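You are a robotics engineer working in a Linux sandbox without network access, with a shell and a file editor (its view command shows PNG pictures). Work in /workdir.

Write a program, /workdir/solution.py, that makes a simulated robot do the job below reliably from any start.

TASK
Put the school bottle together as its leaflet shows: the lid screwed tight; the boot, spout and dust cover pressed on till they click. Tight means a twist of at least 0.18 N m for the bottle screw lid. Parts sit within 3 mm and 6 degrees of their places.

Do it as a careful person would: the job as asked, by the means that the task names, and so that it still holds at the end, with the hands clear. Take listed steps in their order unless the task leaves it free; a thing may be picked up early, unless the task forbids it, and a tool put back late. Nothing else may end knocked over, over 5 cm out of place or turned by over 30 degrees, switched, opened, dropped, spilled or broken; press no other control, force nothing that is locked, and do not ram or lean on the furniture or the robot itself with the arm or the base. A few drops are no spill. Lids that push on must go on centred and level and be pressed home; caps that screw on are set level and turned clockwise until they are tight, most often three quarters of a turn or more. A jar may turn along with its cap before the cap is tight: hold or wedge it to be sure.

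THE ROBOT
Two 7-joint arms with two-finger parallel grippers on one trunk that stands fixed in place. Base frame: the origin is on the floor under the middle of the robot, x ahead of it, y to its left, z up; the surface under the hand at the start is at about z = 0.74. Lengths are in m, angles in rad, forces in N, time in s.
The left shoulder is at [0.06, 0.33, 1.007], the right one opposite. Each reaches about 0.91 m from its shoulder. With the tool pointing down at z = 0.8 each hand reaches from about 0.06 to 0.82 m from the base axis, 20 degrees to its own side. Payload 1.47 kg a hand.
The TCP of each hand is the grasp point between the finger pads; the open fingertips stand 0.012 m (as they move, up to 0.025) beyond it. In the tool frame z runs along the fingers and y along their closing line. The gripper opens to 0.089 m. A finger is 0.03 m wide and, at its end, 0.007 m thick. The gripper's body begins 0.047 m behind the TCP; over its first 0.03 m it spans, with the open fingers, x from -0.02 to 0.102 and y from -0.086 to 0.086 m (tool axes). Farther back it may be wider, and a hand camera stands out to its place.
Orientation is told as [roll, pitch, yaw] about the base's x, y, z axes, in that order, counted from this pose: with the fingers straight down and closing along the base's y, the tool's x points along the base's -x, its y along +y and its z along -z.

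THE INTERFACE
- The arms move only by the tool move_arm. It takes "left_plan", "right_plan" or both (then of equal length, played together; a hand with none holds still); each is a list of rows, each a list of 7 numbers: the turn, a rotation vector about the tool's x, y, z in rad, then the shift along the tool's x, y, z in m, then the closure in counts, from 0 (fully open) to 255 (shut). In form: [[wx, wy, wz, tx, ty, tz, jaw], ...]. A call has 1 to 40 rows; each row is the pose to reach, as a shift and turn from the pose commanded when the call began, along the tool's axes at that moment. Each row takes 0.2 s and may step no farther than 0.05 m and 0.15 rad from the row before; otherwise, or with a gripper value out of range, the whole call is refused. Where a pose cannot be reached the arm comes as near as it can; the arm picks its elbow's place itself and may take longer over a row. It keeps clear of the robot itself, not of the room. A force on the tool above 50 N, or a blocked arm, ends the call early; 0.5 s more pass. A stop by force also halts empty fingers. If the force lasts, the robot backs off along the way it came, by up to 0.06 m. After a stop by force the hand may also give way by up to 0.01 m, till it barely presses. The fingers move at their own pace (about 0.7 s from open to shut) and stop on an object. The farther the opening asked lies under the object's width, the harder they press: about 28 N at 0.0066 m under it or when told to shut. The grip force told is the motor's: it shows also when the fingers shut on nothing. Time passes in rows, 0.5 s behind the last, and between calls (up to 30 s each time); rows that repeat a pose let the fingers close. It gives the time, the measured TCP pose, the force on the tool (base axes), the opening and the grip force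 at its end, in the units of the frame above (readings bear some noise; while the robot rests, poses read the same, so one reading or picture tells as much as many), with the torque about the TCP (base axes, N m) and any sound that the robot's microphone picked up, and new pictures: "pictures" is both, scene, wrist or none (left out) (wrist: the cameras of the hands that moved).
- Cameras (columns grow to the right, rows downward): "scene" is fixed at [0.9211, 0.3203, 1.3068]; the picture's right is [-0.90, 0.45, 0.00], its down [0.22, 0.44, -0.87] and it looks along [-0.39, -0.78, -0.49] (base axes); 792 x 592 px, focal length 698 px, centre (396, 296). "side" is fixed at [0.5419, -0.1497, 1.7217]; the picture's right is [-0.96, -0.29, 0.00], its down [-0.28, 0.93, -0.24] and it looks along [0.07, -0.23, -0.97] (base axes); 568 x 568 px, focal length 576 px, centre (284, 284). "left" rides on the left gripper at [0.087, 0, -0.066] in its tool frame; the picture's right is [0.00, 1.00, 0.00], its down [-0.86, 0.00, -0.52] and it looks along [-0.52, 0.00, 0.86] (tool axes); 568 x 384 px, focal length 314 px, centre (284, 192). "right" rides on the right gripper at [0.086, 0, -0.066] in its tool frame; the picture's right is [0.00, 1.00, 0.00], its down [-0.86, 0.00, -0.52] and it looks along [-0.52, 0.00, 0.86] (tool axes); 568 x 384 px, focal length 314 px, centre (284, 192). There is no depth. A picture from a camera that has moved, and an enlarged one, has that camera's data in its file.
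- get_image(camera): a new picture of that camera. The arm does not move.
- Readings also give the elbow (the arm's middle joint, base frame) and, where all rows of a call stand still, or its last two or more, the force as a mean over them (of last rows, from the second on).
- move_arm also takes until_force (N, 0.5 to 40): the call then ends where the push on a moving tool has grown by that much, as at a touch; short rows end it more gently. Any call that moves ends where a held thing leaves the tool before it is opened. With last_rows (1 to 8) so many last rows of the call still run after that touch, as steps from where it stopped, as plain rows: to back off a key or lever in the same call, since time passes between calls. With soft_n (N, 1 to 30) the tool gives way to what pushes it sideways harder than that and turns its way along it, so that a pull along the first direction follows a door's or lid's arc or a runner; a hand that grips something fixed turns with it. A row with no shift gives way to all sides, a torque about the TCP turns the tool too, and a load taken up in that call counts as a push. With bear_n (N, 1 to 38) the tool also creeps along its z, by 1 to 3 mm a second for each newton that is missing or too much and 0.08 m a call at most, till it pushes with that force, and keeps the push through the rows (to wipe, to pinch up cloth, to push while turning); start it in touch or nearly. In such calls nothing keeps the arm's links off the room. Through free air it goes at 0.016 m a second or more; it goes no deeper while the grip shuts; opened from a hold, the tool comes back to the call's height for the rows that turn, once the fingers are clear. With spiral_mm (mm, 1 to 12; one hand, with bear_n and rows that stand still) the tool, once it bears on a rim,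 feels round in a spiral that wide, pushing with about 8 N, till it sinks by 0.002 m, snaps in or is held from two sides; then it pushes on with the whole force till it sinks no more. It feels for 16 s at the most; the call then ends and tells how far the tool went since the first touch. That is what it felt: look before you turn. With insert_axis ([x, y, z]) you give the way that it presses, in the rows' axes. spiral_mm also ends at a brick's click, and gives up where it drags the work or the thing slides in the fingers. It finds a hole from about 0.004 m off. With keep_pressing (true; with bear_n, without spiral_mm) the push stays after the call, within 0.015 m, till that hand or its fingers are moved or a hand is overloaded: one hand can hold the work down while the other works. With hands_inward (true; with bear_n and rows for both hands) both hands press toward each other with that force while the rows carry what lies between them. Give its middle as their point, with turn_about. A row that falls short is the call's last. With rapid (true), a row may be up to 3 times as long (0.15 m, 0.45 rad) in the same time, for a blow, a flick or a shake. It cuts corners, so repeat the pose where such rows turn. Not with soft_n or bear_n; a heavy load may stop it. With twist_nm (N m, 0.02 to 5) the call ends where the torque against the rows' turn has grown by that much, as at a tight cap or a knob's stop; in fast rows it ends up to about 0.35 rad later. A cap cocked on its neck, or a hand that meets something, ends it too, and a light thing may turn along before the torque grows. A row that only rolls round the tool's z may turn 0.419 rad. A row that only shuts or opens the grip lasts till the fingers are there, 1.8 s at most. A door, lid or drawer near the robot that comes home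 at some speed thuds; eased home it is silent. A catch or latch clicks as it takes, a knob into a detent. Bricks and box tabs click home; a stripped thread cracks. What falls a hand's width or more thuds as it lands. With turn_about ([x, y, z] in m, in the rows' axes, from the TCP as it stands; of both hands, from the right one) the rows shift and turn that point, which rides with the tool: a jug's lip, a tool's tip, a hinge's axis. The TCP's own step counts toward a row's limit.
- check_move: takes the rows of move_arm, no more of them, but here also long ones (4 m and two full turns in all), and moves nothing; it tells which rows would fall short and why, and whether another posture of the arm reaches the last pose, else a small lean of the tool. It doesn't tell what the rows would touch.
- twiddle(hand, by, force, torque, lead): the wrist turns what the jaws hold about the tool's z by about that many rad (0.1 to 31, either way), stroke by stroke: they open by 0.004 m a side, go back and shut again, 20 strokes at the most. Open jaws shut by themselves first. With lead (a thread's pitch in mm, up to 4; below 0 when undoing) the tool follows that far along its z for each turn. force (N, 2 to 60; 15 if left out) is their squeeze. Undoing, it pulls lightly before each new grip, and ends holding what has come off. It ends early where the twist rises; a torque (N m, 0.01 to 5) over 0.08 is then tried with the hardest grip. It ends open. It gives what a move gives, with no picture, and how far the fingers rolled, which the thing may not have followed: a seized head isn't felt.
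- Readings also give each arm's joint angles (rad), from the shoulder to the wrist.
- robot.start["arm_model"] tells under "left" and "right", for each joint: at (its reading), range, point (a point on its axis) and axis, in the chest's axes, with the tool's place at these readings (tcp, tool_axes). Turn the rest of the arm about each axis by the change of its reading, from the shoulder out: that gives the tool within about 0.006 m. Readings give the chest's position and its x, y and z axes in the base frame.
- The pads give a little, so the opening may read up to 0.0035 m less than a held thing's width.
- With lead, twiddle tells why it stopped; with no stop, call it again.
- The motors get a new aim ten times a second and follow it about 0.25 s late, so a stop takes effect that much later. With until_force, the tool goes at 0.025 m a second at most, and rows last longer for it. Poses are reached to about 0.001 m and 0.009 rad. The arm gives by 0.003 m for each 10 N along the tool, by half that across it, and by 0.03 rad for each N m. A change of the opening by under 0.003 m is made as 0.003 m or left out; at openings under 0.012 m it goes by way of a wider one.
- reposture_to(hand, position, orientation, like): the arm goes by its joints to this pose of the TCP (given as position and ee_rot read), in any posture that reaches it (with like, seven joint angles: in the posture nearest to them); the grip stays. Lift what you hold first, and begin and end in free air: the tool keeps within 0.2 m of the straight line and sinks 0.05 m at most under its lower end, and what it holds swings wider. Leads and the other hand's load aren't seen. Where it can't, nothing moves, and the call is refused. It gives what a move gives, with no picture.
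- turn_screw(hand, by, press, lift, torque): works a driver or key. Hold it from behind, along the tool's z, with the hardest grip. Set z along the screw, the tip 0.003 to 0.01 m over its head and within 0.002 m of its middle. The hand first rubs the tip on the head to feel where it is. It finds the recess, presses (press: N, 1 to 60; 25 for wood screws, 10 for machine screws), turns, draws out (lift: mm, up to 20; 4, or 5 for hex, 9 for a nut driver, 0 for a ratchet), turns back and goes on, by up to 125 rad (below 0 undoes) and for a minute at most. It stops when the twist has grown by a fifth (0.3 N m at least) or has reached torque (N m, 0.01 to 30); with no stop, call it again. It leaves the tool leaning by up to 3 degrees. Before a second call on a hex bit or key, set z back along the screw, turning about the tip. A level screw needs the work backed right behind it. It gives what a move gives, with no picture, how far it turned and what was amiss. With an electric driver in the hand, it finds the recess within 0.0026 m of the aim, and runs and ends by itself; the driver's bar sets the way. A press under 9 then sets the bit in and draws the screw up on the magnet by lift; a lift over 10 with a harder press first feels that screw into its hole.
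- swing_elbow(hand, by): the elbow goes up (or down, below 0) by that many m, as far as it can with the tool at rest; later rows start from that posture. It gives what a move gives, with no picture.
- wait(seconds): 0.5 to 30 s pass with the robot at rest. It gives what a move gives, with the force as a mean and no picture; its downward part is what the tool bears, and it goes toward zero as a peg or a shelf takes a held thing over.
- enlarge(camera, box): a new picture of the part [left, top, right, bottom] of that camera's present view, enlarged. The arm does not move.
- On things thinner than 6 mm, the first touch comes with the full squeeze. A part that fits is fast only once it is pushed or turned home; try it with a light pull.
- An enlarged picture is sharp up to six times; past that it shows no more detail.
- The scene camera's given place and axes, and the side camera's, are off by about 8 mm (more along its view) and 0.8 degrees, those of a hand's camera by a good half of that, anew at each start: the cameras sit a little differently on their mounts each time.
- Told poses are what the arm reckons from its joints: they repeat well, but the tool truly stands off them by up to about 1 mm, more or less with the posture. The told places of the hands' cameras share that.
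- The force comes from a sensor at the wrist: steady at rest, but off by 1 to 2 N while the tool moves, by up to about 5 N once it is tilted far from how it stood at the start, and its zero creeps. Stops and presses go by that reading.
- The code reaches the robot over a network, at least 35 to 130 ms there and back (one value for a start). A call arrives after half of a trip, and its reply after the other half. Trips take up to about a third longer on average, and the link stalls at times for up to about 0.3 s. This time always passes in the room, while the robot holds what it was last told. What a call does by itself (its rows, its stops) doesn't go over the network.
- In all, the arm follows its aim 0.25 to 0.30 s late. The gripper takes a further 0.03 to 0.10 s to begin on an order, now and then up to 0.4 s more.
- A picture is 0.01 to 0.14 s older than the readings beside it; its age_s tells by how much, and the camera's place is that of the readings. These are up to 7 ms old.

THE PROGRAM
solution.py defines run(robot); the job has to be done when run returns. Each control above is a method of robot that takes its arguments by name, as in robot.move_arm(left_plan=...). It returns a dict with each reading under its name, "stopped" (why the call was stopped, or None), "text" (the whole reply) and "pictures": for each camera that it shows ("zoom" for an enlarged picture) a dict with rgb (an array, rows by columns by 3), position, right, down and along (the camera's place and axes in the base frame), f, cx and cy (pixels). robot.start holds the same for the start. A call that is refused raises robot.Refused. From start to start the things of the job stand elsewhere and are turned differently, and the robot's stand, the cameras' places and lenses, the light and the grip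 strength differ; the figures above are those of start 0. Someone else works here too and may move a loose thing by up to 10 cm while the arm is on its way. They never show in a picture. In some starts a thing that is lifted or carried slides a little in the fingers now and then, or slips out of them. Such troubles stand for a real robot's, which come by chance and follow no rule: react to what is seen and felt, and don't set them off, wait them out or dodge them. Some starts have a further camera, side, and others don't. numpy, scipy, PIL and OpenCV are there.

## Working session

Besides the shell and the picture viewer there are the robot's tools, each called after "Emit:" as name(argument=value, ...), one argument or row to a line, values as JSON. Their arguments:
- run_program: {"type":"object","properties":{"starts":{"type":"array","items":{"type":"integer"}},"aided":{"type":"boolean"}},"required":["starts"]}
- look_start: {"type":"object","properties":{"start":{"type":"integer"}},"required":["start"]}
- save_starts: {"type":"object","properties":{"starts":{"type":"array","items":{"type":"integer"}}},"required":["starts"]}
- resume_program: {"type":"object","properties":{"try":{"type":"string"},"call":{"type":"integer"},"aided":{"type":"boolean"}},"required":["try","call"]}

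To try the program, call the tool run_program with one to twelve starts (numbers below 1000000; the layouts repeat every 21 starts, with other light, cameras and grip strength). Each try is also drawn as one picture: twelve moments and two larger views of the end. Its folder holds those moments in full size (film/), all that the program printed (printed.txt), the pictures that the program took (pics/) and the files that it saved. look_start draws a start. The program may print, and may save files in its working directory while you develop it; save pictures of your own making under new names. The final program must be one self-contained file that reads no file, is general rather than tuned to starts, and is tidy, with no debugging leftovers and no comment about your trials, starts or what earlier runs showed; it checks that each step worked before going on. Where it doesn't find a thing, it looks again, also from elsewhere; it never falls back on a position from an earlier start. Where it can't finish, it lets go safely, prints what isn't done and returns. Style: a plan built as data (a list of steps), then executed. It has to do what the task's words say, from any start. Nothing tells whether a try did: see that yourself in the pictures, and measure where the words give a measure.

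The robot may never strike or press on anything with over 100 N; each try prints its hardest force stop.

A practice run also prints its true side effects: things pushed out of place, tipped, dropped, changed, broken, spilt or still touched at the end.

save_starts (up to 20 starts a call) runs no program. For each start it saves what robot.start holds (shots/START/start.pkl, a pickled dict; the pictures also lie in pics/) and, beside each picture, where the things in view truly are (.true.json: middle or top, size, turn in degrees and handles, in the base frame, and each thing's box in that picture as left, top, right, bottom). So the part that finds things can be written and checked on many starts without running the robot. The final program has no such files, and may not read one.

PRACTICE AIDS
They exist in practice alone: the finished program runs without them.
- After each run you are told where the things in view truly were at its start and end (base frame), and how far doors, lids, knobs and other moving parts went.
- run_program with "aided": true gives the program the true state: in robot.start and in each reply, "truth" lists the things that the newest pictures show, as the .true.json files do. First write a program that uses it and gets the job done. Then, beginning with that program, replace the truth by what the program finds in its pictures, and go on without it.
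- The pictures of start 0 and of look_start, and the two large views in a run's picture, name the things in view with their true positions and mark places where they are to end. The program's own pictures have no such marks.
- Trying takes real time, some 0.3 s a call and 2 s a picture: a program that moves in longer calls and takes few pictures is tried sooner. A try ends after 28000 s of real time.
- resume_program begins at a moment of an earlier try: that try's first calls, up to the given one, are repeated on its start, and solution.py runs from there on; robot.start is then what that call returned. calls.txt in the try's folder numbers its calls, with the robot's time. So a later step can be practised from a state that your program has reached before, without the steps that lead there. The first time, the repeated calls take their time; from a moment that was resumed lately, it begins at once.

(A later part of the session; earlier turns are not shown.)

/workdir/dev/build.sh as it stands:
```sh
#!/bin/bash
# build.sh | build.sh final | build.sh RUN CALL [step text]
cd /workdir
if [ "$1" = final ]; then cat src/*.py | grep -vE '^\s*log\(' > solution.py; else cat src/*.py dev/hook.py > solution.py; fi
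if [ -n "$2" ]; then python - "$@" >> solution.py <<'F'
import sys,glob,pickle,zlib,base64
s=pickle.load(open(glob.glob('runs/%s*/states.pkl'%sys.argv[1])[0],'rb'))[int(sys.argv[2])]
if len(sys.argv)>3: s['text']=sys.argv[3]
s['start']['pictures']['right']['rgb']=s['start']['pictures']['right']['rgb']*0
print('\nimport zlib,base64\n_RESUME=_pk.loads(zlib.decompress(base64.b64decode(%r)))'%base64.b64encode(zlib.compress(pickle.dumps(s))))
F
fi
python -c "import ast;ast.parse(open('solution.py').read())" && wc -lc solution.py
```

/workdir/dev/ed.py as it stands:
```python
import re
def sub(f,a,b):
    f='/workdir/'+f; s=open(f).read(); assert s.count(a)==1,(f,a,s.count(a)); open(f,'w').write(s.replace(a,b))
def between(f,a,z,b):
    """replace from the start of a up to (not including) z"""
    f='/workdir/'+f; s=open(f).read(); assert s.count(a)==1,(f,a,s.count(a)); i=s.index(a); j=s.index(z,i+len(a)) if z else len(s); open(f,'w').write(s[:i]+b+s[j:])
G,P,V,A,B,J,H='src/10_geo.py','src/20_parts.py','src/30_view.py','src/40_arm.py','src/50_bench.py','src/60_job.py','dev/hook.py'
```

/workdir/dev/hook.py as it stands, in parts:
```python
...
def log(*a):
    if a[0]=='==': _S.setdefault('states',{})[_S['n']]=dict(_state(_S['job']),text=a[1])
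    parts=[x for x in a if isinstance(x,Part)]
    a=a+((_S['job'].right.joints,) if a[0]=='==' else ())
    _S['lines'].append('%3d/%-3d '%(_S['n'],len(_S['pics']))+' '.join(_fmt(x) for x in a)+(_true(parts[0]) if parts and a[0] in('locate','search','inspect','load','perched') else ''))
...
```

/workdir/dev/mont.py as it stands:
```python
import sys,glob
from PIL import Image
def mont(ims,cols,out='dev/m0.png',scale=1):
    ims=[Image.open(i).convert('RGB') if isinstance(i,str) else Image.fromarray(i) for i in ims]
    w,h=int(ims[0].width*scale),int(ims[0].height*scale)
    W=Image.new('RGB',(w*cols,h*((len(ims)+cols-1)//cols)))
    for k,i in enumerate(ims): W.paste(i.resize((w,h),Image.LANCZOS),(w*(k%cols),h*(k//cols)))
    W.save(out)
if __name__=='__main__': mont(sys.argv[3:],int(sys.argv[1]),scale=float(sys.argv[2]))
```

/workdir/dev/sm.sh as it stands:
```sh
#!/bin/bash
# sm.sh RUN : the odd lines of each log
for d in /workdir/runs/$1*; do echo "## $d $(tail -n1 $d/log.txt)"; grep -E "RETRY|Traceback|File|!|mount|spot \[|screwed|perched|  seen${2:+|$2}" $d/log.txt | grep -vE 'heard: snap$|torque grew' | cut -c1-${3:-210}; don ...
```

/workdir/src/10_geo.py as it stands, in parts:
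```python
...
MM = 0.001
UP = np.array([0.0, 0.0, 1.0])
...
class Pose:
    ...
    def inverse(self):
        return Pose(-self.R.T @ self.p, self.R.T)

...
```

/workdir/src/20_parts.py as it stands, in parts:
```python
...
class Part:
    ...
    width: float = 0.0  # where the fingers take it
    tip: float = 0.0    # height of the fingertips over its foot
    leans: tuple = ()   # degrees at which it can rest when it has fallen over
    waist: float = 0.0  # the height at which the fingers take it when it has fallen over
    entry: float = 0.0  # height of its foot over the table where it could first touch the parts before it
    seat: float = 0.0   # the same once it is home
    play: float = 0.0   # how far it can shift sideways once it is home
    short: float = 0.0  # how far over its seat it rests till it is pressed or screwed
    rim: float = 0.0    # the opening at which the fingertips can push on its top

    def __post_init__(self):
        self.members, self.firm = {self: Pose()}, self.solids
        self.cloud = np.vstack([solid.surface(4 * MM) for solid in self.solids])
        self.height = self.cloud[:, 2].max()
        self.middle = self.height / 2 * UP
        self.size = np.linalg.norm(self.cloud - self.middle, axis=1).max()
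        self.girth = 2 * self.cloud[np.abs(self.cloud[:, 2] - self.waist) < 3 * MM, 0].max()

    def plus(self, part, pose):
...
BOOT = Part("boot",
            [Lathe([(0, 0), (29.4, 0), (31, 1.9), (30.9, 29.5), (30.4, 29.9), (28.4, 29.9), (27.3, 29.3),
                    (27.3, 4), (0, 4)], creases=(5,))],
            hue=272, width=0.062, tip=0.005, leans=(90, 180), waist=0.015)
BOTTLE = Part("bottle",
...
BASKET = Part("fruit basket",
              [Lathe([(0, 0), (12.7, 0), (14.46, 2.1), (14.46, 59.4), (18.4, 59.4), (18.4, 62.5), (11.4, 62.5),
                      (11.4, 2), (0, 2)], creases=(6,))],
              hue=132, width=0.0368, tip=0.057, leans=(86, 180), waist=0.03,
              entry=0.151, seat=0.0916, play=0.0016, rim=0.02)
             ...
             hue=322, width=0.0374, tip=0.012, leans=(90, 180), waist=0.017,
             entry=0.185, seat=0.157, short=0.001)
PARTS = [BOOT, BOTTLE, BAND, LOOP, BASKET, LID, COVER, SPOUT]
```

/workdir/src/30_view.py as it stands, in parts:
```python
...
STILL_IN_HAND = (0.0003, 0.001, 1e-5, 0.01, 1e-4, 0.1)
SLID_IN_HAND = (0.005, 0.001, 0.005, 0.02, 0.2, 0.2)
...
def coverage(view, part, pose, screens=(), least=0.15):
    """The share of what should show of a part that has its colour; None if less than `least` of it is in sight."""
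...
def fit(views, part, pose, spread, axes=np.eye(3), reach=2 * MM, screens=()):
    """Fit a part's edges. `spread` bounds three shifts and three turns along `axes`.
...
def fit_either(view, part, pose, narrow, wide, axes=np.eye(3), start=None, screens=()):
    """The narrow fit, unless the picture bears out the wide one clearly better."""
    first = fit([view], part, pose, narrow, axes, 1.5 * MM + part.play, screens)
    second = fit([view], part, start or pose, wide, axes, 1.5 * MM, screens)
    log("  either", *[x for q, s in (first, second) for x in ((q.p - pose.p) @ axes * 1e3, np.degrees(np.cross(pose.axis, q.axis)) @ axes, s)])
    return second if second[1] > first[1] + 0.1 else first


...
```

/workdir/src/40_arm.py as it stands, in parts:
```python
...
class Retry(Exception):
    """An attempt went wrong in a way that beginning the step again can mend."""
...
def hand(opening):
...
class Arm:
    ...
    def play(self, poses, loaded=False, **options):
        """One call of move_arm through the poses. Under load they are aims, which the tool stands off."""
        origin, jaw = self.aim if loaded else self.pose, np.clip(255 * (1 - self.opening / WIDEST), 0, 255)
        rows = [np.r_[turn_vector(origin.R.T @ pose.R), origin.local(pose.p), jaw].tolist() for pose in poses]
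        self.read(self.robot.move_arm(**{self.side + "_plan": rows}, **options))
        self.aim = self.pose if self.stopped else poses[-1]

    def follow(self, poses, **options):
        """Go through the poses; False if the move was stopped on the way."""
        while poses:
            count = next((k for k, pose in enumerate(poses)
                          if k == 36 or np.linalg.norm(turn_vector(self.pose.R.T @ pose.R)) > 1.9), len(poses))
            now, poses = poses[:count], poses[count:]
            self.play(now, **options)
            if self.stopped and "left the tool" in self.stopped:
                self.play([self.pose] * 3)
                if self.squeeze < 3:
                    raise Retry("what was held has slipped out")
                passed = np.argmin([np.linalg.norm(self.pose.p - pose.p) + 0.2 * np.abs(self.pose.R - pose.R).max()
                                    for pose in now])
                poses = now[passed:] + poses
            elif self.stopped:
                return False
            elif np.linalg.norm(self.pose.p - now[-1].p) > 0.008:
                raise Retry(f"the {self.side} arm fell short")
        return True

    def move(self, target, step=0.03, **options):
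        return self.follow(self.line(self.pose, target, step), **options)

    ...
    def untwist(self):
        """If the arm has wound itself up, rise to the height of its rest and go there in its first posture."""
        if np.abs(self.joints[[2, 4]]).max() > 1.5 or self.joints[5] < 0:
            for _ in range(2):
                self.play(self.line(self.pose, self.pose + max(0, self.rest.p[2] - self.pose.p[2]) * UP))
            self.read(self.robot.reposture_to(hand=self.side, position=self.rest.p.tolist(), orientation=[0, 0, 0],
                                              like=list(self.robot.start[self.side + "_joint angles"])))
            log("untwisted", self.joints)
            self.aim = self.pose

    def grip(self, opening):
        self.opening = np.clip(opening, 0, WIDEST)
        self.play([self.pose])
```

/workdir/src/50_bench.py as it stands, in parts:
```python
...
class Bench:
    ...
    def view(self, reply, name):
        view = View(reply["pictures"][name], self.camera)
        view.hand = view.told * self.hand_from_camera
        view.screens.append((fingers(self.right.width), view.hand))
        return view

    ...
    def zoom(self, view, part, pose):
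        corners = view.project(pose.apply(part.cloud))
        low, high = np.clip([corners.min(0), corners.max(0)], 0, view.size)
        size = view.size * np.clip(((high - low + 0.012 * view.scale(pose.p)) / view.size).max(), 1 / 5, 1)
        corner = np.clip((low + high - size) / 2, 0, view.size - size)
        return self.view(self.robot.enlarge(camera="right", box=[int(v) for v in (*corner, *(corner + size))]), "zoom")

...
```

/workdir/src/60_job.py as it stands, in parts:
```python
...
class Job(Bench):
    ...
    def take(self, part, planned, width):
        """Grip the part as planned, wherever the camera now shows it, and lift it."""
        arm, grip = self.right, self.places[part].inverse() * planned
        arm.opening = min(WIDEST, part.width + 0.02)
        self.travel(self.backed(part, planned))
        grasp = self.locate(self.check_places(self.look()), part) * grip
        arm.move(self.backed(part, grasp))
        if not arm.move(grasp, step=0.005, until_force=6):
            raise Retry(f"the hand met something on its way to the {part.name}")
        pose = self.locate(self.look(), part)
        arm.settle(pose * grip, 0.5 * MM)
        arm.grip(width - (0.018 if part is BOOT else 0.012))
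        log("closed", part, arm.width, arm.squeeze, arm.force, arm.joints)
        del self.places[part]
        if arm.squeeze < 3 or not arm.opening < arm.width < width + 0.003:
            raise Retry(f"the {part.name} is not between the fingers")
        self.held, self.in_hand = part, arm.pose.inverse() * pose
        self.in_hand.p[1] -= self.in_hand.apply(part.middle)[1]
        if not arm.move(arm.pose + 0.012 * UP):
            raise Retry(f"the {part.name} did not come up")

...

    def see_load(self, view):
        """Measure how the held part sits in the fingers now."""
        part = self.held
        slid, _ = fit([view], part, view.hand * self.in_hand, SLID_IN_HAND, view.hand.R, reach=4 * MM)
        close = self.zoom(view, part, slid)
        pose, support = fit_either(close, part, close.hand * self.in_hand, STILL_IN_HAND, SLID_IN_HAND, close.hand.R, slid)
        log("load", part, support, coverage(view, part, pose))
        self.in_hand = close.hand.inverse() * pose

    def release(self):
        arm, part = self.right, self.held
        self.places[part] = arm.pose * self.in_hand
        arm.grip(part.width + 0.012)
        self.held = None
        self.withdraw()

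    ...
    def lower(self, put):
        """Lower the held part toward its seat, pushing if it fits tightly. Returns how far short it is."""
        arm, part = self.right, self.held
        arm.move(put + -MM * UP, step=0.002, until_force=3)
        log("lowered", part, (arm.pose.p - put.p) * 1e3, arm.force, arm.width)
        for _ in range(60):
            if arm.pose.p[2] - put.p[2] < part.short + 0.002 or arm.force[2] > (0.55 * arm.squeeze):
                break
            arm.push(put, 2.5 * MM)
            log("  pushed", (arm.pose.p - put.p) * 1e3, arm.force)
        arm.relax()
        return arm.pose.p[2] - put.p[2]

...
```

```bash
cd /workdir; grep -h "closed" runs/032_*/log.txt | cut -c1-70 | sort -k3,4 | awk '{$1="";print}' | head -70; grep -h -B3 -A8 "load dust cover" runs/032_start5/log.txt | cut -c1-230; cat dev/lib.py
```

```text
 closed boot 0.0475 10.30 [0.9 -0.2 3.1] [-0.67 0.72 0.66 1.80
 closed boot 0.0477 12.10 [-0.10 -0.50 3.00] [-2.62 -0.86 2.42
 closed boot 0.0479 10.90 [-0.6 0.0 3.1] [-2.75 -0.85 2.44 1.61
 closed boot 0.0480 12.80 [0.60 0.30 2.00] [-0.84 1.01 0.94 1.5
 closed boot 0.0480 12.20 [-2.7 0.1 4.3] [-0.72 0.89 0.71 1.55
 closed boot 0.0480 11.60 [-1.1 0.3 5.3] [-0.57 0.02 0.30 2.72
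 closed boot 0.0485 14.20 [-3.2 -0.4 5.6] [-0.78 0.75 0.73 1.80
 closed bottle 0.0363 27.50 [-0.10 -0.20 0.00] [-0.55 1.09 1.03
 closed bottle 0.0367 28.20 [0.30 0.10 -0.30] [-0.29 1.16 1.20
 closed bottle 0.0367 28.40 [-0.40 -0.10 0.50] [-0.39 1.12 1.28
 closed bottle 0.0372 27.30 [0.10 -0.20 0.10] [-1.07 0.38 0.75
 closed bottle 0.0375 28.30 [-0.40 0.00 0.10] [-0.19 1.07 0.70
 closed bottle 0.0375 28.20 [-0.20 -0.50 0.50] [-0.19 0.76 0.67
 closed bottle 0.0376 27.80 [-0.10 -0.20 0.50] [-0.07 0.97 0.42
 closed bottle 0.0376 27.80 [-0.10 0.10 0.20] [0.17 0.92 0.04 0
 closed bottle 0.0492 27.90 [0.00 -0.30 0.30] [-0.67 1.30 1.18
 closed carry loop 0.0488 27.90 [-0.30 0.00 0.20] [-1.53 0.73 1
 closed carry loop 0.0480 27.90 [0.40 0.10 0.10] [-1.50 0.60 1.
 closed carry loop 0.0480 27.70 [-0.10 -0.20 0.00] [-1.66 0.89
 closed carry loop 0.0479 27.30 [-0.20 0.40 0.30] [-1.66 1.22 1
 closed carry loop 0.0483 28.10 [0.10 -0.70 0.10] [-0.94 0.48 0
 closed carry loop 0.0480 27.70 [-0.50 -0.10 0.20] [-0.43 0.30
 closed dust cover 0.0340 27.00 [0.30 0.10 -0.20] [-1.19 0.78 1
 closed dust cover 0.0348 24.70 [0.70 -0.10 0.30] [-0.49 1.00 0
 closed dust cover 0.0340 23.50 [0.00 0.20 0.60] [-1.10 0.93 1.
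 closed dust cover 0.0348 24.80 [-0.50 0.00 0.50] [-0.65 0.72 0
 closed dust cover 0.0345 23.80 [0.30 -0.20 0.10] [-1.03 0.80 1
 closed dust cover 0.0348 24.50 [-0.30 0.00 0.70] [-0.09 0.59 0
 closed fruit basket 0.0356 27.10 [-0.30 0.00 0.00] [-0.61 0.99
 closed fruit basket 0.0360 28.20 [0.00 0.20 0.00] [-0.46 1.22
 closed fruit basket 0.0367 28.30 [-0.20 0.20 -0.20] [-0.58 1.1
 closed fruit basket 0.0360 27.60 [-0.30 0.00 0.00] [-0.64 1.12
 closed fruit basket 0.0363 27.70 [0.20 -1.10 0.00] [-0.30 1.17
 closed fruit basket 0.0253 0.10 [-0.9 0.6 4.2] [-0.30 0.98 0.4
 closed fruit basket 0.0367 28.10 [-0.40 0.00 0.60] [-0.30 0.98
 closed fruit basket 0.0284 28.00 [-0.50 -0.20 0.50] [0.04 0.72
 closed fruit basket 0.0356 27.60 [-0.30 0.10 0.80] [0.13 0.23
 closed grip band 0.0584 27.90 [-0.10 -0.10 0.10] [-1.29 1.00 1
 closed grip band 0.0588 28.20 [0.30 0.20 -0.20] [-1.18 1.14 1.
 closed grip band 0.0587 28.30 [-0.10 0.30 -0.20] [-0.93 1.21 1
 closed grip band 0.0588 28.40 [0.40 0.20 1.20] [-0.96 1.35 1.3
 closed grip band 0.0588 27.90 [0.00 -0.70 -0.10] [-0.83 0.87 0
 closed grip band 0.0581 27.90 [-0.30 0.00 0.90] [-0.22 0.66 -0
 closed grip band 0.0587 27.90 [-0.50 -0.20 0.10] [-0.21 0.56 -
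 closed lid 0.0475 27.90 [0.50 -0.10 -0.10] [-0.91 1.08 1.01 1.
 closed lid 0.0476 27.70 [-0.20 0.00 0.30] [-1.46 0.90 1.20 2.1
 closed lid 0.0479 27.90 [-0.10 0.00 -0.10] [-1.17 0.81 1.01 1.
 closed lid 0.0480 28.00 [-0.40 0.10 0.00] [-1.04 0.70 0.90 2.0
 closed lid 0.0480 28.20 [-0.20 -0.40 0.40] [-1.02 0.80 0.98 1.
 closed lid 0.0480 28.20 [-0.50 -0.50 1.00] [-0.08 0.37 -0.24 2
 closed spout 0.0231 27.80 [0.30 0.00 -0.20] [-0.63 1.01 1.07 1
 closed spout 0.0236 28.50 [0.70 0.00 -0.20] [-0.29 1.20 0.71 0
 closed spout 0.0236 27.80 [0.00 0.20 0.20] [-0.31 1.40 1.18 0.
 closed spout 0.0237 27.50 [0.20 -0.40 0.20] [-0.33 1.29 1.01 0
 closed spout 0.0240 27.70 [-0.10 0.20 -0.10] [-0.61 0.55 0.76
 closed spout 0.0240 27.60 [-0.60 0.10 0.40] [-0.04 0.51 0.18 1
424/92  locate dust cover [537.8 -299.2 739.5] 0.79 0.81 T[538 -300 740] tilt 0
426/92  closed dust cover 0.0340 23.50 [0.00 0.20 0.60] [-1.10 0.93 1.26 2.12 -1.10 1.02 -1.09]
433/94    either [0.47 1.59 0.00] [-0.49 -0.02 -0.00] 0.66 [-0.87 -0.47 1.14] [3.2 -1.2 0.0] 0.59
433/94  load dust cover 0.66 0.81 T[618 -221 937] tilt 0
434/95  locate assembled bottle [610.0 -207.8 739.5] 0.61 0.77 T[610 -209 744] tilt 0
439/95  lowered dust cover [-0.35 0.10 1.38] [0.10 0.10 1.10] 0.0367
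446/97    either [-0.08 -0.05 0.00] [-0.00 -0.00 -0.00] 0.83 [-0.18 0.29 0.84] [-0.21 -0.37 -0.00] 0.97
446/97  inspect dust cover [608.5 -208.3 739.5] 0.75 off [0.08 -0.33 0.84] 0.42 0.97 0.82 T[609 -209 899] tilt 0
446/97  == press the dust cover home [-0.76 0.81 1.41 1.59 -0.80 1.44 -1.34]
450/99  locate assembled bottle [608.4 -208.1 739.5] 0.63 0.85 T[609 -209 744] tilt 0
456/99    press [0.32 0.10 2.14] [0.2 -0.7 5.5]
457/99    press [0.32 0.10 1.94] [0.4 -0.9 8.7]
import glob,pickle,sys,time,json
sys.path.insert(0,'/workdir/dev')
from mont import mont
for _f in sorted(glob.glob('/workdir/src/*.py')): exec(compile(open(_f).read(),_f,'exec'))
np.set_printoptions(precision=2,suppress=True,linewidth=200)
TN={'bottle boot':BOOT,'school bottle':BOTTLE,'grip band':BAND,'carry loop':LOOP,'fruit basket insert':BASKET,'bottle screw lid':LID,'drinking spout':SPOUT,'dust cover':COVER}
def tposes(truth):
    P={}
    for t in truth:
        if t['name'] in TN:
            a=np.radians(t['yaw']); p=np.r_[t['centre'][:2],.74]
            if t['name']=='carry loop': p-=0.012*heading(a)
            P[TN[t['name']]]=Pose(p,turn(a*UP))
    return P
def draw(view,items,up=1,screens=()):
    im=cv2.resize(view.rgb,None,fx=up,fy=up,interpolation=cv2.INTER_CUBIC)
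    for part,pose in items:
        for p in (view.project(contour(view,part,pose,list(screens)+[(o.solids,q) for o,q in items if o is not part])[0])+.5)*up-.5:
            cv2.circle(im,(int(round(p[0]*16)),int(round(p[1]*16))),8,(255,0,0),-1,cv2.LINE_AA,4)
    return im
def fingers0(p,R,w=.0888):
    e=0.012+np.sqrt(0.055**2-(0.035465-(0.0889-w)/2)**2)-0.042039
    return [([Box((-.017,.017),(s*w/2,s*(w/2+.018)),(-.06,e+.001)) for s in(-1,1)],Pose(p,R))]
PN={p.name:p for p in PARTS}
def load(run):
    import os
    d=sorted(glob.glob('/workdir/runs/%s*'%run))[-1]; out=[None]
    for e in pickle.load(open(d+'/pics.pkl','rb')):
        C=Camera(e['cam']); C.mount=e['mount']; C.cast=e['cast']
        v=View({**e['pic'],'rgb':cv2.imdecode(e['pic']['rgb'],1)},C); v.e=e; N=dict(PN); w=None
        for k,(n,p,R) in enumerate(e.get('work') or []): w=w.plus(N[n],Pose(p,R)) if k else N[n]
        if w: N[w.name]=w
        v.work=w; v.places={N[k]:Pose(*q) for k,q in e['places'].items()}
        if 'hand' in e:
            v.hand=v.told*Pose(*e['hfc']); v.screens=[(fingers(e['width']),v.hand)]
            if e['held']: v.places[PN[e['held'][0]]]=v.hand*Pose(*e['held'][1:])
        out.append(v)
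    return out
def show(run,ks,cols=3,scale=1):
    V=load(run); mont([draw(V[k],list(V[k].places.items())) for k in ks],cols,scale=scale)
```

```bash
cd /workdir/dev; cat > e.py <<'F'
from ed import *
sub(A,'''            now, poses = poses[:count], poses[count:]
            self.play(now, **options)
''','''            now, poses, gripping = poses[:count], poses[count:], self.squeeze >= 3
            self.play(now, **options)
''')
sub(A,'''                if self.squeeze < 3:
                    raise Retry("what''','''                if gripping and self.squeeze < 3:
                    raise Retry("what''')
sub(A,'np.abs(self.joints[[2, 4]]).max() > 1.5','np.abs(self.joints[[2, 4]]).max() > 1.2')
sub(P,'tip=0.057','tip=0.0555')
sub(P,'''    rim: float = 0.0    # the opening at which the fingertips can push on its top
''','''    rim: float = 0.0    # the opening at which the fingertips can push on its top
    give: float = 0.0   # how far it squashes in the grip
''')
sub(P,'leans=(90, 180), waist=0.015)','leans=(90, 180), waist=0.015, give=0.014)')
sub(P,'seat=0.157, short=0.001)','seat=0.157, short=0.001, give=0.003)')
sub(J,'arm.grip(width - (0.018 if part is BOOT else 0.012))','arm.grip(width - max(0.012, part.give + 0.004))')
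between(J,'    def see_load(self, view):','    def release(self):','''    def see_load(self, view):
        """Measure how the held part sits in the fingers now. A squashed one is taken to be midway between them."""
        part, axes = self.held, view.hand.R
        still, slid = np.multiply([STILL_IN_HAND, SLID_IN_HAND], [1, 0.05, 1, 0.05, 1, 1] if part.give else 1)
        rough, _ = fit([view], part, view.hand * self.in_hand, slid, axes, reach=4 * MM)
        close = self.zoom(view, part, rough)
        pose, support = fit_either(close, part, close.hand * self.in_hand, still, slid, axes, rough)
        log("load", part, support, coverage(view, part, pose))
        self.in_hand = close.hand.inverse() * pose

''')
F
python e.py; cd ..; dev/build.sh; grep -h -A6 "load fruit basket" runs/032_*/log.txt | grep -E "lowered|pushed" | cut -c1-120
```

```text
 1643 83265 solution.py
311/81  lowered fruit basket [-0.26 -0.04 1.60] [-0.20 -1.20 0.50] 0.0360
201/52  lowered fruit basket [0.2 0.1 3.8] [-0.20 -0.10 0.50] 0.0356
202/52    pushed [0.5 0.2 3.3] [-0.4 -1.5 4.1]
203/52    pushed [0.5 0.2 3.0] [-0.3 -0.9 8.0]
204/52    pushed [0.94 -0.11 2.71] [0.1 -0.4 11.4]
205/52    pushed [0.84 -0.01 2.51] [0.0 -0.6 17.3]
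242/58  lowered fruit basket [0.2 0.1 3.2] [-0.10 -0.40 0.80] 0.0360
243/58    pushed [-0.0 0.3 3.1] [0.7 -0.2 3.3]
244/58    pushed [-0.04 0.21 2.78] [-0.2 -0.4 7.8]
245/58    pushed [0.16 0.31 2.58] [-1.2 -1.0 10.9]
246/58    pushed [0.96 0.51 2.68] [-1.5 -1.5 14.3]
225/52  lowered fruit basket [0.4 0.1 56.0] [-0.60 0.30 0.30] 0.0367
226/52    pushed [0.1 0.2 55.9] [-0.60 0.20 3.00]
227/52    pushed [0.3 0.1 55.9] [-1.3 -0.2 7.2]
228/52    pushed [0.2 0.1 55.8] [-1.7 -0.2 10.6]
229/52    pushed [0.4 1.0 54.9] [-0.4 0.1 12.2]
203/52  lowered fruit basket [0.2 -0.5 56.2] [0.00 0.20 0.20] 0.0360
204/52    pushed [0.5 0.5 56.0] [0.3 -0.7 3.5]
205/52    pushed [0.6 0.4 55.8] [-0.5 -0.6 8.4]
206/52    pushed [0.3 -0.0 54.7] [0.7 -0.6 9.7]
207/52    pushed [-1.7 -0.5 46.3] [0.10 0.40 -0.30]
578/150 lowered fruit basket [0.69 -0.14 1.09] [-0.20 0.30 0.60] 0.0356
```

```bash
cd /workdir/dev; cat > e.py <<'F'
from ed import *
sub(J,'''        arm, part = self.right, self.held
        arm.move(put + -MM * UP, step=0.002, until_force=3)
''','''        arm, part = self.right, self.held
        enough = 0.007 if part is BASKET else part.short + 0.002   # beside its flange the fingertips meet the neck first
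        arm.move(put + -MM * UP, step=0.002, until_force=3)
''')
sub(J,'''if arm.pose.p[2] - put.p[2] < part.short + 0.002 or arm.force[2] > (0.55 * arm.squeeze):''','''if arm.pose.p[2] - put.p[2] < enough or arm.force[2] > 0.55 * arm.squeeze:''')
F
python e.py; cd ..; dev/build.sh
```

```text
 1644 83373 solution.py
```

Emit:
run_program(
  starts=[11,12,13,14,15,16,17,18],
)

```text
start 11: the program ran to its end; ended at 867 s after 524 calls; force stops 0; side effects: none; picture: runs/033_start11/film.png
truly, at the start (base frame, m): bottle boot middle [0.616, -0.389, 0.755], turned -147.0 degrees; grip band middle [0.565, -0.577, 0.751], turned -17.0 degrees; carry loop middle [0.497, -0.418, 0.744], turned -86.0 degrees; fruit basket insert middle [0.766, -0.275, 0.771], turned -32.0 degrees; school bottle middle [0.687, -0.183, 0.813], turned -118.0 degrees; bottle screw lid middle [0.715, -0.471, 0.755], turned -134.0 degrees; drinking spout middle [0.631, -0.301, 0.752], turned -162.0 degrees; dust cover middle [0.704, -0.298, 0.757], turned -127.0 degrees; green felt marker middle [0.302, -0.588, 0.748], turned -41.0 degrees; pink felt marker middle [0.338, -0.624, 0.748], turned -48.0 degrees; red felt marker middle [0.383, -0.668, 0.748], turned -43.0 degrees; blue felt marker middle [0.419, -0.705, 0.748], turned -49.0 degrees; yellow marker cap middle [0.238, -0.691, 0.759], turned -45.0 degrees; purple marker cap middle [0.194, -0.648, 0.759], turned -45.0 degrees; pink marker cap middle [0.198, -0.731, 0.759], turned -45.0 degrees; red marker cap middle [0.154, -0.687, 0.759], turned -45.0 degrees
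truly, at the end (base frame, m): bottle boot middle [0.504, -0.36, 0.755], turned -147.0 degrees; grip band middle [0.505, -0.359, 0.825], turned 4.0 degrees; carry loop middle [0.495, -0.366, 0.873], turned -140.0 degrees; fruit basket insert middle [0.505, -0.36, 0.862], turned -41.0 degrees; school bottle middle [0.504, -0.36, 0.817], turned -138.0 degrees; bottle screw lid middle [0.504, -0.36, 0.895], turned 115.0 degrees; drinking spout middle [0.504, -0.36, 0.913], turned -175.0 degrees; dust cover middle [0.504, -0.36, 0.914], turned -133.0 degrees; green felt marker middle [0.302, -0.588, 0.748], turned -41.0 degrees; packed supply bin middle [0.673, 0.43, 0.906], turned -51.0 degrees; pink felt marker middle [0.338, -0.624, 0.748], turned -48.0 degrees; red felt marker middle [0.383, -0.668, 0.748], turned -43.0 degrees; backpack middle [0.632, 0.379, 0.796], turned 135.0 degrees
set the lid on the neck: the lid is not where it was
done

start 12: the program ran to its end; ended at 746 s after 478 calls; force stops 0; side effects: none; picture: runs/033_start12/film.png
truly, at the start (base frame, m): bottle boot middle [0.679, -0.376, 0.755], turned -123.0 degrees; grip band middle [0.538, -0.553, 0.751], turned -37.0 degrees; carry loop middle [0.457, -0.41, 0.744], turned -130.0 degrees; fruit basket insert middle [0.773, -0.446, 0.771], turned -54.0 degrees; school bottle middle [0.818, -0.223, 0.813], turned -110.0 degrees; bottle screw lid middle [0.642, -0.464, 0.755], turned -153.0 degrees; drinking spout middle [0.557, -0.22, 0.752], turned -148.0 degrees; dust cover middle [0.507, -0.347, 0.757], turned -163.0 degrees; green felt marker middle [0.302, -0.588, 0.748], turned -41.0 degrees; pink felt marker middle [0.338, -0.624, 0.748], turned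 -48.0 degrees; red felt marker middle [0.382, -0.669, 0.748], turned -43.0 degrees; blue felt marker middle [0.419, -0.705, 0.748], turned -49.0 degrees; yellow marker cap middle [0.238, -0.692, 0.759], turned -45.0 degrees; purple marker cap middle [0.194, -0.648, 0.759], turned -45.0 degrees; pink marker cap middle [0.198, -0.731, 0.759], turned -45.0 degrees; red marker cap middle [0.154, -0.687, 0.759], turned -45.0 degrees
truly, at the end (base frame, m): bottle boot middle [0.644, -0.178, 0.755], turned -105.0 degrees; grip band middle [0.645, -0.178, 0.825], turned -4.0 degrees; carry loop middle [0.637, -0.186, 0.873], turned -134.0 degrees; fruit basket insert middle [0.645, -0.178, 0.862], turned -33.0 degrees; school bottle middle [0.644, -0.178, 0.818], turned -106.0 degrees; bottle screw lid middle [0.644, -0.178, 0.895], turned -2.0 degrees; drinking spout middle [0.644, -0.178, 0.914], turned -151.0 degrees; dust cover middle [0.644, -0.178, 0.914], turned -149.0 degrees; green felt marker middle [0.302, -0.588, 0.748], turned -41.0 degrees; packed supply bin middle [0.673, 0.43, 0.906], turned -51.0 degrees; pink felt marker middle [0.338, -0.624, 0.748], turned -48.0 degrees; red felt marker middle [0.382, -0.669, 0.748], turned -43.0 degrees; backpack middle [0.632, 0.379, 0.796], turned 135.0 degrees
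done

start 13: the program ran to its end; ended at 797 s after 488 calls; force stops 0; side effects: none; picture: runs/033_start13/film.png
truly, at the start (base frame, m): bottle boot middle [0.627, -0.39, 0.755], turned -149.0 degrees; grip band middle [0.525, -0.532, 0.751], turned -40.0 degrees; carry loop middle [0.496, -0.372, 0.744], turned -129.0 degrees; fruit basket insert middle [0.679, -0.339, 0.771], turned -39.0 degrees; school bottle middle [0.817, -0.241, 0.813], turned -101.0 degrees; bottle screw lid middle [0.56, -0.444, 0.755], turned -155.0 degrees; drinking spout middle [0.741, -0.313, 0.752], turned -139.0 degrees; dust cover middle [0.589, -0.252, 0.757], turned -148.0 degrees; green felt marker middle [0.302, -0.588, 0.748], turned -41.0 degrees; pink felt marker middle [0.338, -0.624, 0.748], turned -48.0 degrees; red felt marker middle [0.383, -0.668, 0.748], turned -43.0 degrees; yellow marker cap middle [0.238, -0.691, 0.759], turned -45.0 degrees; blue felt marker middle [0.419, -0.705, 0.748], turned -49.0 degrees; pink marker cap middle [0.198, -0.731, 0.759], turned -45.0 degrees
truly, at the end (base frame, m): bottle boot middle [0.392, -0.417, 0.755], turned -163.0 degrees; grip band middle [0.392, -0.417, 0.825], turned -25.0 degrees; carry loop middle [0.381, -0.422, 0.873], turned -155.0 degrees; fruit basket insert middle [0.391, -0.418, 0.862], turned -61.0 degrees; school bottle middle [0.392, -0.417, 0.818], turned -114.0 degrees; bottle screw lid middle [0.392, -0.417, 0.895], turned -80.0 degrees; drinking spout middle [0.392, -0.417, 0.914], turned -149.0 degrees; dust cover middle [0.392, -0.417, 0.914], turned -173.0 degrees; green felt marker middle [0.302, -0.588, 0.748], turned -41.0 degrees; pink felt marker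 middle [0.338, -0.624, 0.748], turned -48.0 degrees; red felt marker middle [0.383, -0.668, 0.748], turned -43.0 degrees; backpack middle [0.632, 0.379, 0.796], turned 135.0 degrees
set the dust cover over the spout: the dust cover is not where it was
done

start 14: the program ran to its end; ended at 1004 s after 562 calls; force stops 0; side effects: none; picture: runs/033_start14/film.png
truly, at the start (base frame, m): bottle boot middle [0.677, -0.373, 0.755], turned -162.0 degrees; grip band middle [0.555, -0.524, 0.751], turned -65.0 degrees; carry loop middle [0.442, -0.43, 0.744], turned -93.0 degrees; fruit basket insert middle [0.807, -0.309, 0.771], turned -69.0 degrees; school bottle middle [0.754, -0.197, 0.813], turned -143.0 degrees; bottle screw lid middle [0.579, -0.435, 0.755], turned -140.0 degrees; drinking spout middle [0.616, -0.311, 0.752], turned -128.0 degrees; dust cover middle [0.523, -0.309, 0.757], turned -155.0 degrees; green felt marker middle [0.302, -0.588, 0.748], turned -41.0 degrees; pink felt marker middle [0.338, -0.624, 0.748], turned -48.0 degrees; red felt marker middle [0.383, -0.668, 0.748], turned -43.0 degrees; purple marker cap middle [0.194, -0.648, 0.759], turned -45.0 degrees; blue felt marker middle [0.419, -0.705, 0.748], turned -49.0 degrees; yellow marker cap middle [0.238, -0.691, 0.759], turned -45.0 degrees
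truly, at the end (base frame, m): bottle boot middle [0.645, -0.181, 0.755], turned 131.0 degrees; grip band middle [0.645, -0.181, 0.825], turned -30.0 degrees; carry loop middle [0.638, -0.19, 0.873], turned -131.0 degrees; fruit basket insert middle [0.644, -0.18, 0.862], turned -55.0 degrees; school bottle middle [0.645, -0.181, 0.818], turned -139.0 degrees; bottle screw lid middle [0.645, -0.181, 0.895], turned 14.0 degrees; drinking spout middle [0.645, -0.181, 0.914], turned -114.0 degrees; dust cover middle [0.645, -0.181, 0.914], turned -131.0 degrees; green felt marker middle [0.302, -0.588, 0.748], turned -41.0 degrees; packed supply bin middle [0.673, 0.43, 0.906], turned -51.0 degrees; pink felt marker middle [0.338, -0.624, 0.748], turned -48.0 degrees; red felt marker middle [0.383, -0.668, 0.748], turned -43.0 degrees; backpack middle [0.632, 0.379, 0.796], turned 135.0 degrees
press the bottle into the boot: the bottle did not click home
set the dust cover over the spout: the dust cover is not where it was
press the dust cover home: the dust cover is not in its place
done

start 15: the program ran to its end; ended at 967 s after 550 calls; force stops 0; side effects: none; picture: runs/033_start15/film.png
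truly, at the start (base frame, m): bottle boot middle [0.666, -0.389, 0.755], turned -139.0 degrees; grip band middle [0.663, -0.521, 0.751], turned -57.0 degrees; carry loop middle [0.437, -0.446, 0.744], turned -137.0 degrees; fruit basket insert middle [0.779, -0.366, 0.771], turned -6.0 degrees; school bottle middle [0.889, -0.255, 0.813], turned -131.0 degrees; bottle screw lid middle [0.557, -0.488, 0.755], turned -127.0 degrees; drinking spout middle [0.542, -0.272, 0.752], turned -168.0 degrees; dust cover middle [0.686, -0.285, 0.757], turned -115.0 degrees; green felt marker middle [0.302, -0.588, 0.748], turned -41.0 degrees; pink felt marker middle [0.338, -0.624, 0.748], turned -48.0 degrees; red felt marker middle [0.383, -0.668, 0.748], turned -43.0 degrees; blue felt marker middle [0.419, -0.705, 0.748], turned -49.0 degrees; yellow marker cap middle [0.238, -0.691, 0.759], turned -45.0 degrees; purple marker cap middle [0.194, -0.648, 0.759], turned -45.0 degrees; pink marker cap middle [0.198, -0.731, 0.759], turned -45.0 degrees; red marker cap middle [0.154, -0.687, 0.759], turned -45.0 degrees
truly, at the end (base frame, m): bottle boot middle [0.639, -0.178, 0.755], turned -119.0 degrees; grip band middle [0.64, -0.178, 0.825], turned -26.0 degrees; carry loop middle [0.632, -0.188, 0.873], turned -126.0 degrees; fruit basket insert middle [0.638, -0.177, 0.862], turned 14.0 degrees; school bottle middle [0.639, -0.178, 0.818], turned -120.0 degrees; bottle screw lid middle [0.639, -0.178, 0.895], turned 50.0 degrees; drinking spout middle [0.639, -0.178, 0.914], turned -167.0 degrees; dust cover middle [0.639, -0.178, 0.914], turned -108.0 degrees; pencil pouch middle [0.683, 0.435, 0.937], turned -51.0 degrees; green felt marker middle [0.302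, -0.588, 0.748], turned -41.0 degrees; packed supply bin middle [0.673, 0.43, 0.906], turned -51.0 degrees; pink felt marker middle [0.338, -0.624, 0.748], turned -48.0 degrees; red felt marker middle [0.383, -0.668, 0.748], turned -43.0 degrees; backpack middle [0.632, 0.379, 0.796], turned 135.0 degrees
lay the carry loop round the neck: the carry loop has come off
hang the fruit basket in the mouth: the fruit basket is not where it was
done

start 16: the program ran to its end; ended at 787 s after 471 calls; force stops 0; side effects: none; picture: runs/033_start16/film.png
truly, at the start (base frame, m): bottle boot middle [0.672, -0.385, 0.755], turned -124.0 degrees; grip band middle [0.612, -0.476, 0.751], turned -52.0 degrees; carry loop middle [0.491, -0.362, 0.744], turned -139.0 degrees; fruit basket insert middle [0.698, -0.291, 0.771], turned -82.0 degrees; school bottle middle [0.866, -0.23, 0.813], turned -135.0 degrees; bottle screw lid middle [0.503, -0.496, 0.755], turned -139.0 degrees; drinking spout middle [0.612, -0.224, 0.752], turned -127.0 degrees; dust cover middle [0.585, -0.325, 0.757], turned -164.0 degrees; green felt marker middle [0.302, -0.588, 0.748], turned -41.0 degrees; pink felt marker middle [0.338, -0.624, 0.748], turned -48.0 degrees; red felt marker middle [0.383, -0.668, 0.748], turned -43.0 degrees; blue felt marker middle [0.419, -0.705, 0.748], turned -49.0 degrees; yellow marker cap middle [0.238, -0.691, 0.759], turned -45.0 degrees; purple marker cap middle [0.194, -0.648, 0.759], turned -45.0 degrees; pink marker cap middle [0.198, -0.731, 0.759], turned -45.0 degrees; red marker cap middle [0.154, -0.687, 0.759], turned -45.0 degrees
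truly, at the end (base frame, m): bottle boot middle [0.391, -0.419, 0.755], turned -130.0 degrees; grip band middle [0.391, -0.42, 0.825], turned -54.0 degrees; carry loop middle [0.379, -0.421, 0.873], turned -175.0 degrees; fruit basket insert middle [0.391, -0.42, 0.862], turned -101.0 degrees; school bottle middle [0.391, -0.419, 0.817], turned -125.0 degrees; bottle screw lid middle [0.391, -0.419, 0.895], turned -48.0 degrees; drinking spout middle [0.391, -0.419, 0.914], turned -152.0 degrees; dust cover middle [0.391, -0.419, 0.914], turned -179.0 degrees; green felt marker middle [0.302, -0.588, 0.748], turned -41.0 degrees; packed supply bin middle [0.673, 0.43, 0.906], turned -51.0 degrees; pink felt marker middle [0.338, -0.624, 0.748], turned -48.0 degrees; red felt marker middle [0.383, -0.668, 0.748], turned -43.0 degrees; backpack middle [0.632, 0.379, 0.796], turned 135.0 degrees
stand the boot on the clear spot: the boot is not where it was
done

start 17: the program ran to its end; ended at 742 s after 453 calls; force stops 0; side effects: none; picture: runs/033_start17/film.png
truly, at the start (base frame, m): bottle boot middle [0.698, -0.412, 0.755], turned -135.0 degrees; grip band middle [0.583, -0.552, 0.751], turned -54.0 degrees; carry loop middle [0.475, -0.366, 0.744], turned -89.0 degrees; fruit basket insert middle [0.798, -0.33, 0.771], turned -29.0 degrees; school bottle middle [0.749, -0.154, 0.813], turned -124.0 degrees; bottle screw lid middle [0.551, -0.466, 0.755], turned -171.0 degrees; drinking spout middle [0.595, -0.234, 0.752], turned -104.0 degrees; dust cover middle [0.678, -0.314, 0.757], turned -122.0 degrees; green felt marker middle [0.302, -0.588, 0.748], turned -41.0 degrees; pink felt marker middle [0.338, -0.624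, 0.748], turned -48.0 degrees; red felt marker middle [0.383, -0.668, 0.748], turned -43.0 degrees; blue felt marker middle [0.419, -0.705, 0.748], turned -49.0 degrees; purple marker cap middle [0.194, -0.648, 0.759], turned -45.0 degrees; yellow marker cap middle [0.238, -0.691, 0.759], turned -45.0 degrees
truly, at the end (base frame, m): bottle boot middle [0.378, -0.418, 0.755], turned -141.0 degrees; grip band middle [0.378, -0.419, 0.825], turned -49.0 degrees; carry loop middle [0.368, -0.425, 0.873], turned -150.0 degrees; fruit basket insert middle [0.379, -0.419, 0.862], turned -32.0 degrees; school bottle middle [0.378, -0.418, 0.817], turned -150.0 degrees; bottle screw lid middle [0.378, -0.418, 0.895], turned -59.0 degrees; drinking spout middle [0.378, -0.418, 0.914], turned -148.0 degrees; dust cover middle [0.378, -0.418, 0.914], turned -142.0 degrees; green felt marker middle [0.302, -0.588, 0.748], turned -41.0 degrees; packed supply bin middle [0.673, 0.43, 0.906], turned -51.0 degrees; pink felt marker middle [0.338, -0.624, 0.748], turned -48.0 degrees; red felt marker middle [0.383, -0.668, 0.748], turned -43.0 degrees; backpack middle [0.632, 0.379, 0.796], turned 135.0 degrees
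done

start 18: the program ran to its end; ended at 784 s after 480 calls; force stops 0; side effects: none; picture: runs/033_start18/film.png
truly, at the start (base frame, m): bottle boot middle [0.633, -0.437, 0.755], turned -145.0 degrees; grip band middle [0.609, -0.542, 0.751], turned -58.0 degrees; carry loop middle [0.52, -0.362, 0.744], turned -128.0 degrees; fruit basket insert middle [0.772, -0.411, 0.771], turned -12.0 degrees; school bottle middle [0.776, -0.164, 0.813], turned -157.0 degrees; bottle screw lid middle [0.532, -0.459, 0.755], turned -171.0 degrees; drinking spout middle [0.58, -0.287, 0.752], turned -161.0 degrees; dust cover middle [0.683, -0.295, 0.757], turned -148.0 degrees; green felt marker middle [0.302, -0.588, 0.748], turned -41.0 degrees; pink felt marker middle [0.338, -0.624, 0.748], turned -48.0 degrees; purple marker cap middle [0.194, -0.648, 0.759], turned -45.0 degrees; yellow marker cap middle [0.238, -0.691, 0.759], turned -45.0 degrees; red felt marker middle [0.383, -0.668, 0.748], turned -43.0 degrees; red marker cap middle [0.154, -0.687, 0.759], turned -45.0 degrees; pink marker cap middle [0.198, -0.731, 0.759], turned -45.0 degrees
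truly, at the end (base frame, m): bottle boot middle [0.414, -0.404, 0.755], turned -147.0 degrees; grip band middle [0.415, -0.404, 0.825], turned -50.0 degrees; carry loop middle [0.403, -0.409, 0.873], turned -153.0 degrees; fruit basket insert middle [0.414, -0.403, 0.862], turned -24.0 degrees; school bottle middle [0.414, -0.404, 0.818], turned 175.0 degrees; bottle screw lid middle [0.414, -0.404, 0.895], turned -52.0 degrees; drinking spout middle [0.414, -0.404, 0.914], turned -173.0 degrees; dust cover middle [0.414, -0.404, 0.914], turned -161.0 degrees; green felt marker middle [0.302, -0.588, 0.748], turned -41.0 degrees; packed supply bin middle [0.673, 0.43, 0.906], turned -51.0 degrees; pink felt marker middle [0.338, -0.624, 0.748], turned -48.0 degrees; red felt marker middle [0.383, -0.668, 0.748], turned -43.0 degrees; backpack middle [0.632, 0.379, 0.796], turned 135.0 degrees
done
```

```bash
cd /workdir; dev/sm.sh 033 | grep -vE "mount|spot \[|heard: snap \[" | cut -c1-200
```

```text
## /workdir/runs/033_start11 cpu 157
101/25     ! stopped in row 6 (right hand): the held thing left the tool; the commanded pose is now the measured one [-0.75 -0.41 0.45 2.55 0.21 0.97 -2.15]
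216/55    seen lid 0.0000
216/55  RETRY the lid is not where it was
254/64  perched lid [0.00 0.00 0.00 0.00 0.00 0.00 0.00 0.00 0.00]
358/83  screwed 12.63 True
## /workdir/runs/033_start12 cpu 101
108/25     ! stopped in row 7 (right hand): the held thing left the tool; the commanded pose is now the measured one [-0.52 0.81 1.13 1.48 -0.75 1.33 -0.17]
223/55  perched fruit basket [0.77 0.77 0.77 0.78 0.79 0.80 0.80 0.79 0.77 0.77 0.78 0.77 0.77 0.77 0.76 0.76 0.77 0.77 0.77 0.78 0.78 0.78 0.79 0.77 0.79 0.79 0.79 0.78 0.78 0.79 0.79 0.77]
353/72  screwed 12.64 True
## /workdir/runs/033_start13 cpu 124
106/25     ! stopped in row 6 (right hand): the held thing left the tool; the commanded pose is now the measured one [-0.55 -0.39 0.27 2.56 0.13 0.96 -0.52]
324/67  screwed 12.62 True
395/83    seen dust cover 0.0000
395/83  RETRY the dust cover is not where it was
414/88  perched dust cover [0.00 0.00 0.01 0.00 0.00 0.01 0.00 0.01 0.00 0.01 0.00 0.01 0.00 0.01 0.00 0.02]
## /workdir/runs/033_start14 cpu 217
107/25     ! stopped in row 4 (right hand): the held thing left the tool; the commanded pose is now the measured one [-0.46 0.70 0.99 1.52 -0.61 1.24 0.55]
109/25  RETRY the bottle did not click home
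147/31     ! stopped in row 8 (right hand): the held thing left the tool; the commanded pose is now the measured one [-0.55 0.84 1.19 1.50 -0.79 1.34 -0.74]
348/73  screwed 12.59 True
416/89    seen dust cover 0.0000
416/89  RETRY the dust cover is not where it was
435/94  perched dust cover [0.01 0.00 0.00 0.00 0.00 0.00 0.00 0.00 0.00 0.00 0.00 0.00 0.00 0.00 0.02 0.00]
506/113 RETRY the dust cover is not in its place
## /workdir/runs/033_start15 cpu 227
197/46  perched carry loop [0.41 0.37 0.34 0.35 0.33 0.31 0.31 0.30 0.26 0.27 0.26 0.27 0.24]
197/46  RETRY the carry loop has come off
229/55  perched carry loop [0.49 0.48 0.47 0.48 0.43 0.47 0.42 0.42 0.40 0.39 0.37 0.43 0.45]
243/61  RETRY the fruit basket is not where it was
263/66  perched fruit basket [0.04 0.03 0.01 0.02 0.00 0.03 0.02 0.02 0.03 0.01 0.01 0.00 0.01 0.00 0.00 0.00 0.00 0.01 0.00 0.00 0.01 0.01 0.01 0.01 0.01 0.01 0.00 0.01 0.01 0.01 0.00 0.00]
421/94  screwed 12.62 True
## /workdir/runs/033_start16 cpu 116
 25/5     seen boot 0.0000
 25/5   RETRY the boot is not where it was
150/36     ! stopped in row 1 (right hand): the held thing left the tool; the commanded pose is now the measured one [-0.69 -0.41 0.41 2.56 0.20 0.98 -1.19]
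347/78  screwed 12.62 True
## /workdir/runs/033_start17 cpu 96
101/25     ! stopped in row 5 (right hand): the held thing left the tool; the commanded pose is now the measured one [-2.08 1.09 2.04 2.51 -0.92 1.43 -1.59]
323/67  screwed 12.63 True
384/80     ! heard: snap, pop [-2.16 0.99 2.15 2.48 -0.79 1.42 0.10]
## /workdir/runs/033_start18 cpu 98
117/25     ! stopped in row 7 (right hand): the held thing left the tool; the commanded pose is now the measured one [-2.12 0.75 2.04 2.46 -0.71 1.18 0.18]
350/67  screwed 12.59 True
363/70    seen dust cover 0.33
406/80     ! heard: snap, pop [-2.09 0.81 2.09 2.39 -0.71 1.31 -0.02]
```

```bash
cd /workdir; sed -n '/== set the bottle in the boot/,/== slide the grip/p' runs/033_start14/log.txt | cut -c1-190
```

```text
 59/14  == set the bottle in the boot [-0.26 0.66 0.65 1.61 -0.45 1.03 2.38]
 59/14  grasp bottle -0.20 [-0.00 0.10 0.00] 0.12
 64/16  locate bottle [754.8 -198.6 739.1] 0.98 0.93
 69/18  locate bottle [754.9 -198.4 739.1] 0.96 0.90
 71/18  closed bottle 0.0371 27.40 [0.20 0.00 0.20] [-0.22 1.02 0.86 0.99 -0.77 1.30 0.51]
 78/20    either [-0.23 -0.31 -0.00] [0.12 0.01 0.01] 0.95 [0.11 -0.33 -0.29] [0.12 0.04 0.01] 0.95
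 78/20  load bottle 0.95 0.96
 79/21  locate boot [641.0 -179.1 739.1] 1.00 0.91
 84/21  lowered bottle [-0.30 -0.31 1.45] [0.70 -0.10 0.20] 0.0371
 92/23    either [-0.01 -0.14 0.00] [0.00 -0.00 -0.00] 0.89 [0.48 0.06 0.48] [0.08 -0.04 -0.00] 0.90
 92/23  inspect bottle [640.4 -180.2 739.1] 0.77 off [0.12 -0.07 0.00] 0.0025 0.89 0.98
 92/23  == press the bottle into the boot [-0.46 0.71 1.01 1.49 -0.61 1.28 0.55]
 95/25  locate assembled bottle [640.4 -180.1 739.1] 0.93 0.82
101/25    press [0.38 -0.29 1.75] [-0.1 0.2 3.4]
102/25    press [0.18 0.31 1.65] [0.1 -0.1 7.3]
103/25    press [0.18 0.81 1.75] [0.0 -0.6 10.3]
104/25    press [0.28 0.71 1.65] [-0.5 -0.3 14.4]
105/25    press [0.68 0.81 1.55] [-0.5 -0.1 17.0]
106/25    press [0.58 2.51 0.25] [-0.7 2.9 18.7]
107/25     ! stopped in row 4 (right hand): the held thing left the tool; the commanded pose is now the measured one [-0.46 0.70 0.99 1.52 -0.61 1.24 0.55]
107/25    press [-0.12 0.61 2.15] [-0.4 -0.2 4.3]
109/25  RETRY the bottle did not click home
125/29  search assembled bottle [639.8 -179.5 739.1] 0.77
125/29  search grip band [555.5 -525.8 739.1] 0.81
125/29  search carry loop [442.1 -419.7 739.1] 0.70
125/29  search fruit basket [807.1 -308.8 739.1] 0.78
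125/29  search lid [579.0 -436.1 739.1] 0.82
125/29  search dust cover [523.2 -310.2 739.1] 0.79
125/29  search spout [615.3 -312.2 739.1] 0.73
130/31  locate assembled bottle [640.6 -179.8 739.1] 0.89 0.91
136/31    press [-0.62 0.16 1.86] [0.4 -0.3 3.7]
137/31    press [-0.22 0.36 1.86] [-0.2 -0.5 8.3]
138/31    press [0.18 0.56 1.66] [-0.4 -0.7 11.0]
139/31    press [0.48 0.56 1.56] [-1.4 -1.1 15.2]
140/31    press [1.08 0.26 1.56] [-1.2 -0.4 18.1]
141/31    press [-0.52 0.96 0.76] [-2.5 -1.1 21.1]
142/31    press [0.38 0.26 0.36] [-3.6 -0.5 24.1]
143/31    press [0.08 0.46 0.16] [-4.0 -0.9 27.0]
144/31     ! heard: snap [-0.55 0.86 1.20 1.49 -0.80 1.35 -0.74]
144/31    press [-0.52 0.16 0.46] [-5.0 -1.4 30.6]
145/31    press [0.18 0.46 -0.94] [-7.8 -2.3 33.9]
146/31    press [0.38 0.36 0.06] [-7.1 -1.9 38.9]
147/31     ! stopped in row 8 (right hand): the held thing left the tool; the commanded pose is now the measured one [-0.55 0.84 1.19 1.50 -0.79 1.34 -0.74]
153/33    either [0.04 -0.08 0.00] [0.00 0.00 -0.00] 0.95 [-0.07 0.10 0.01] [0.08 0.06 -0.00] 0.95
153/33  inspect bottle [642.5 -179.1 739.1] 0.94 off [0.08 -0.04 0.00] 0.0040 0.95 0.94
153/33  == slide the grip band down the bottle [-0.55 0.83 1.19 1.48 -0.77 1.35 -0.76]
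```

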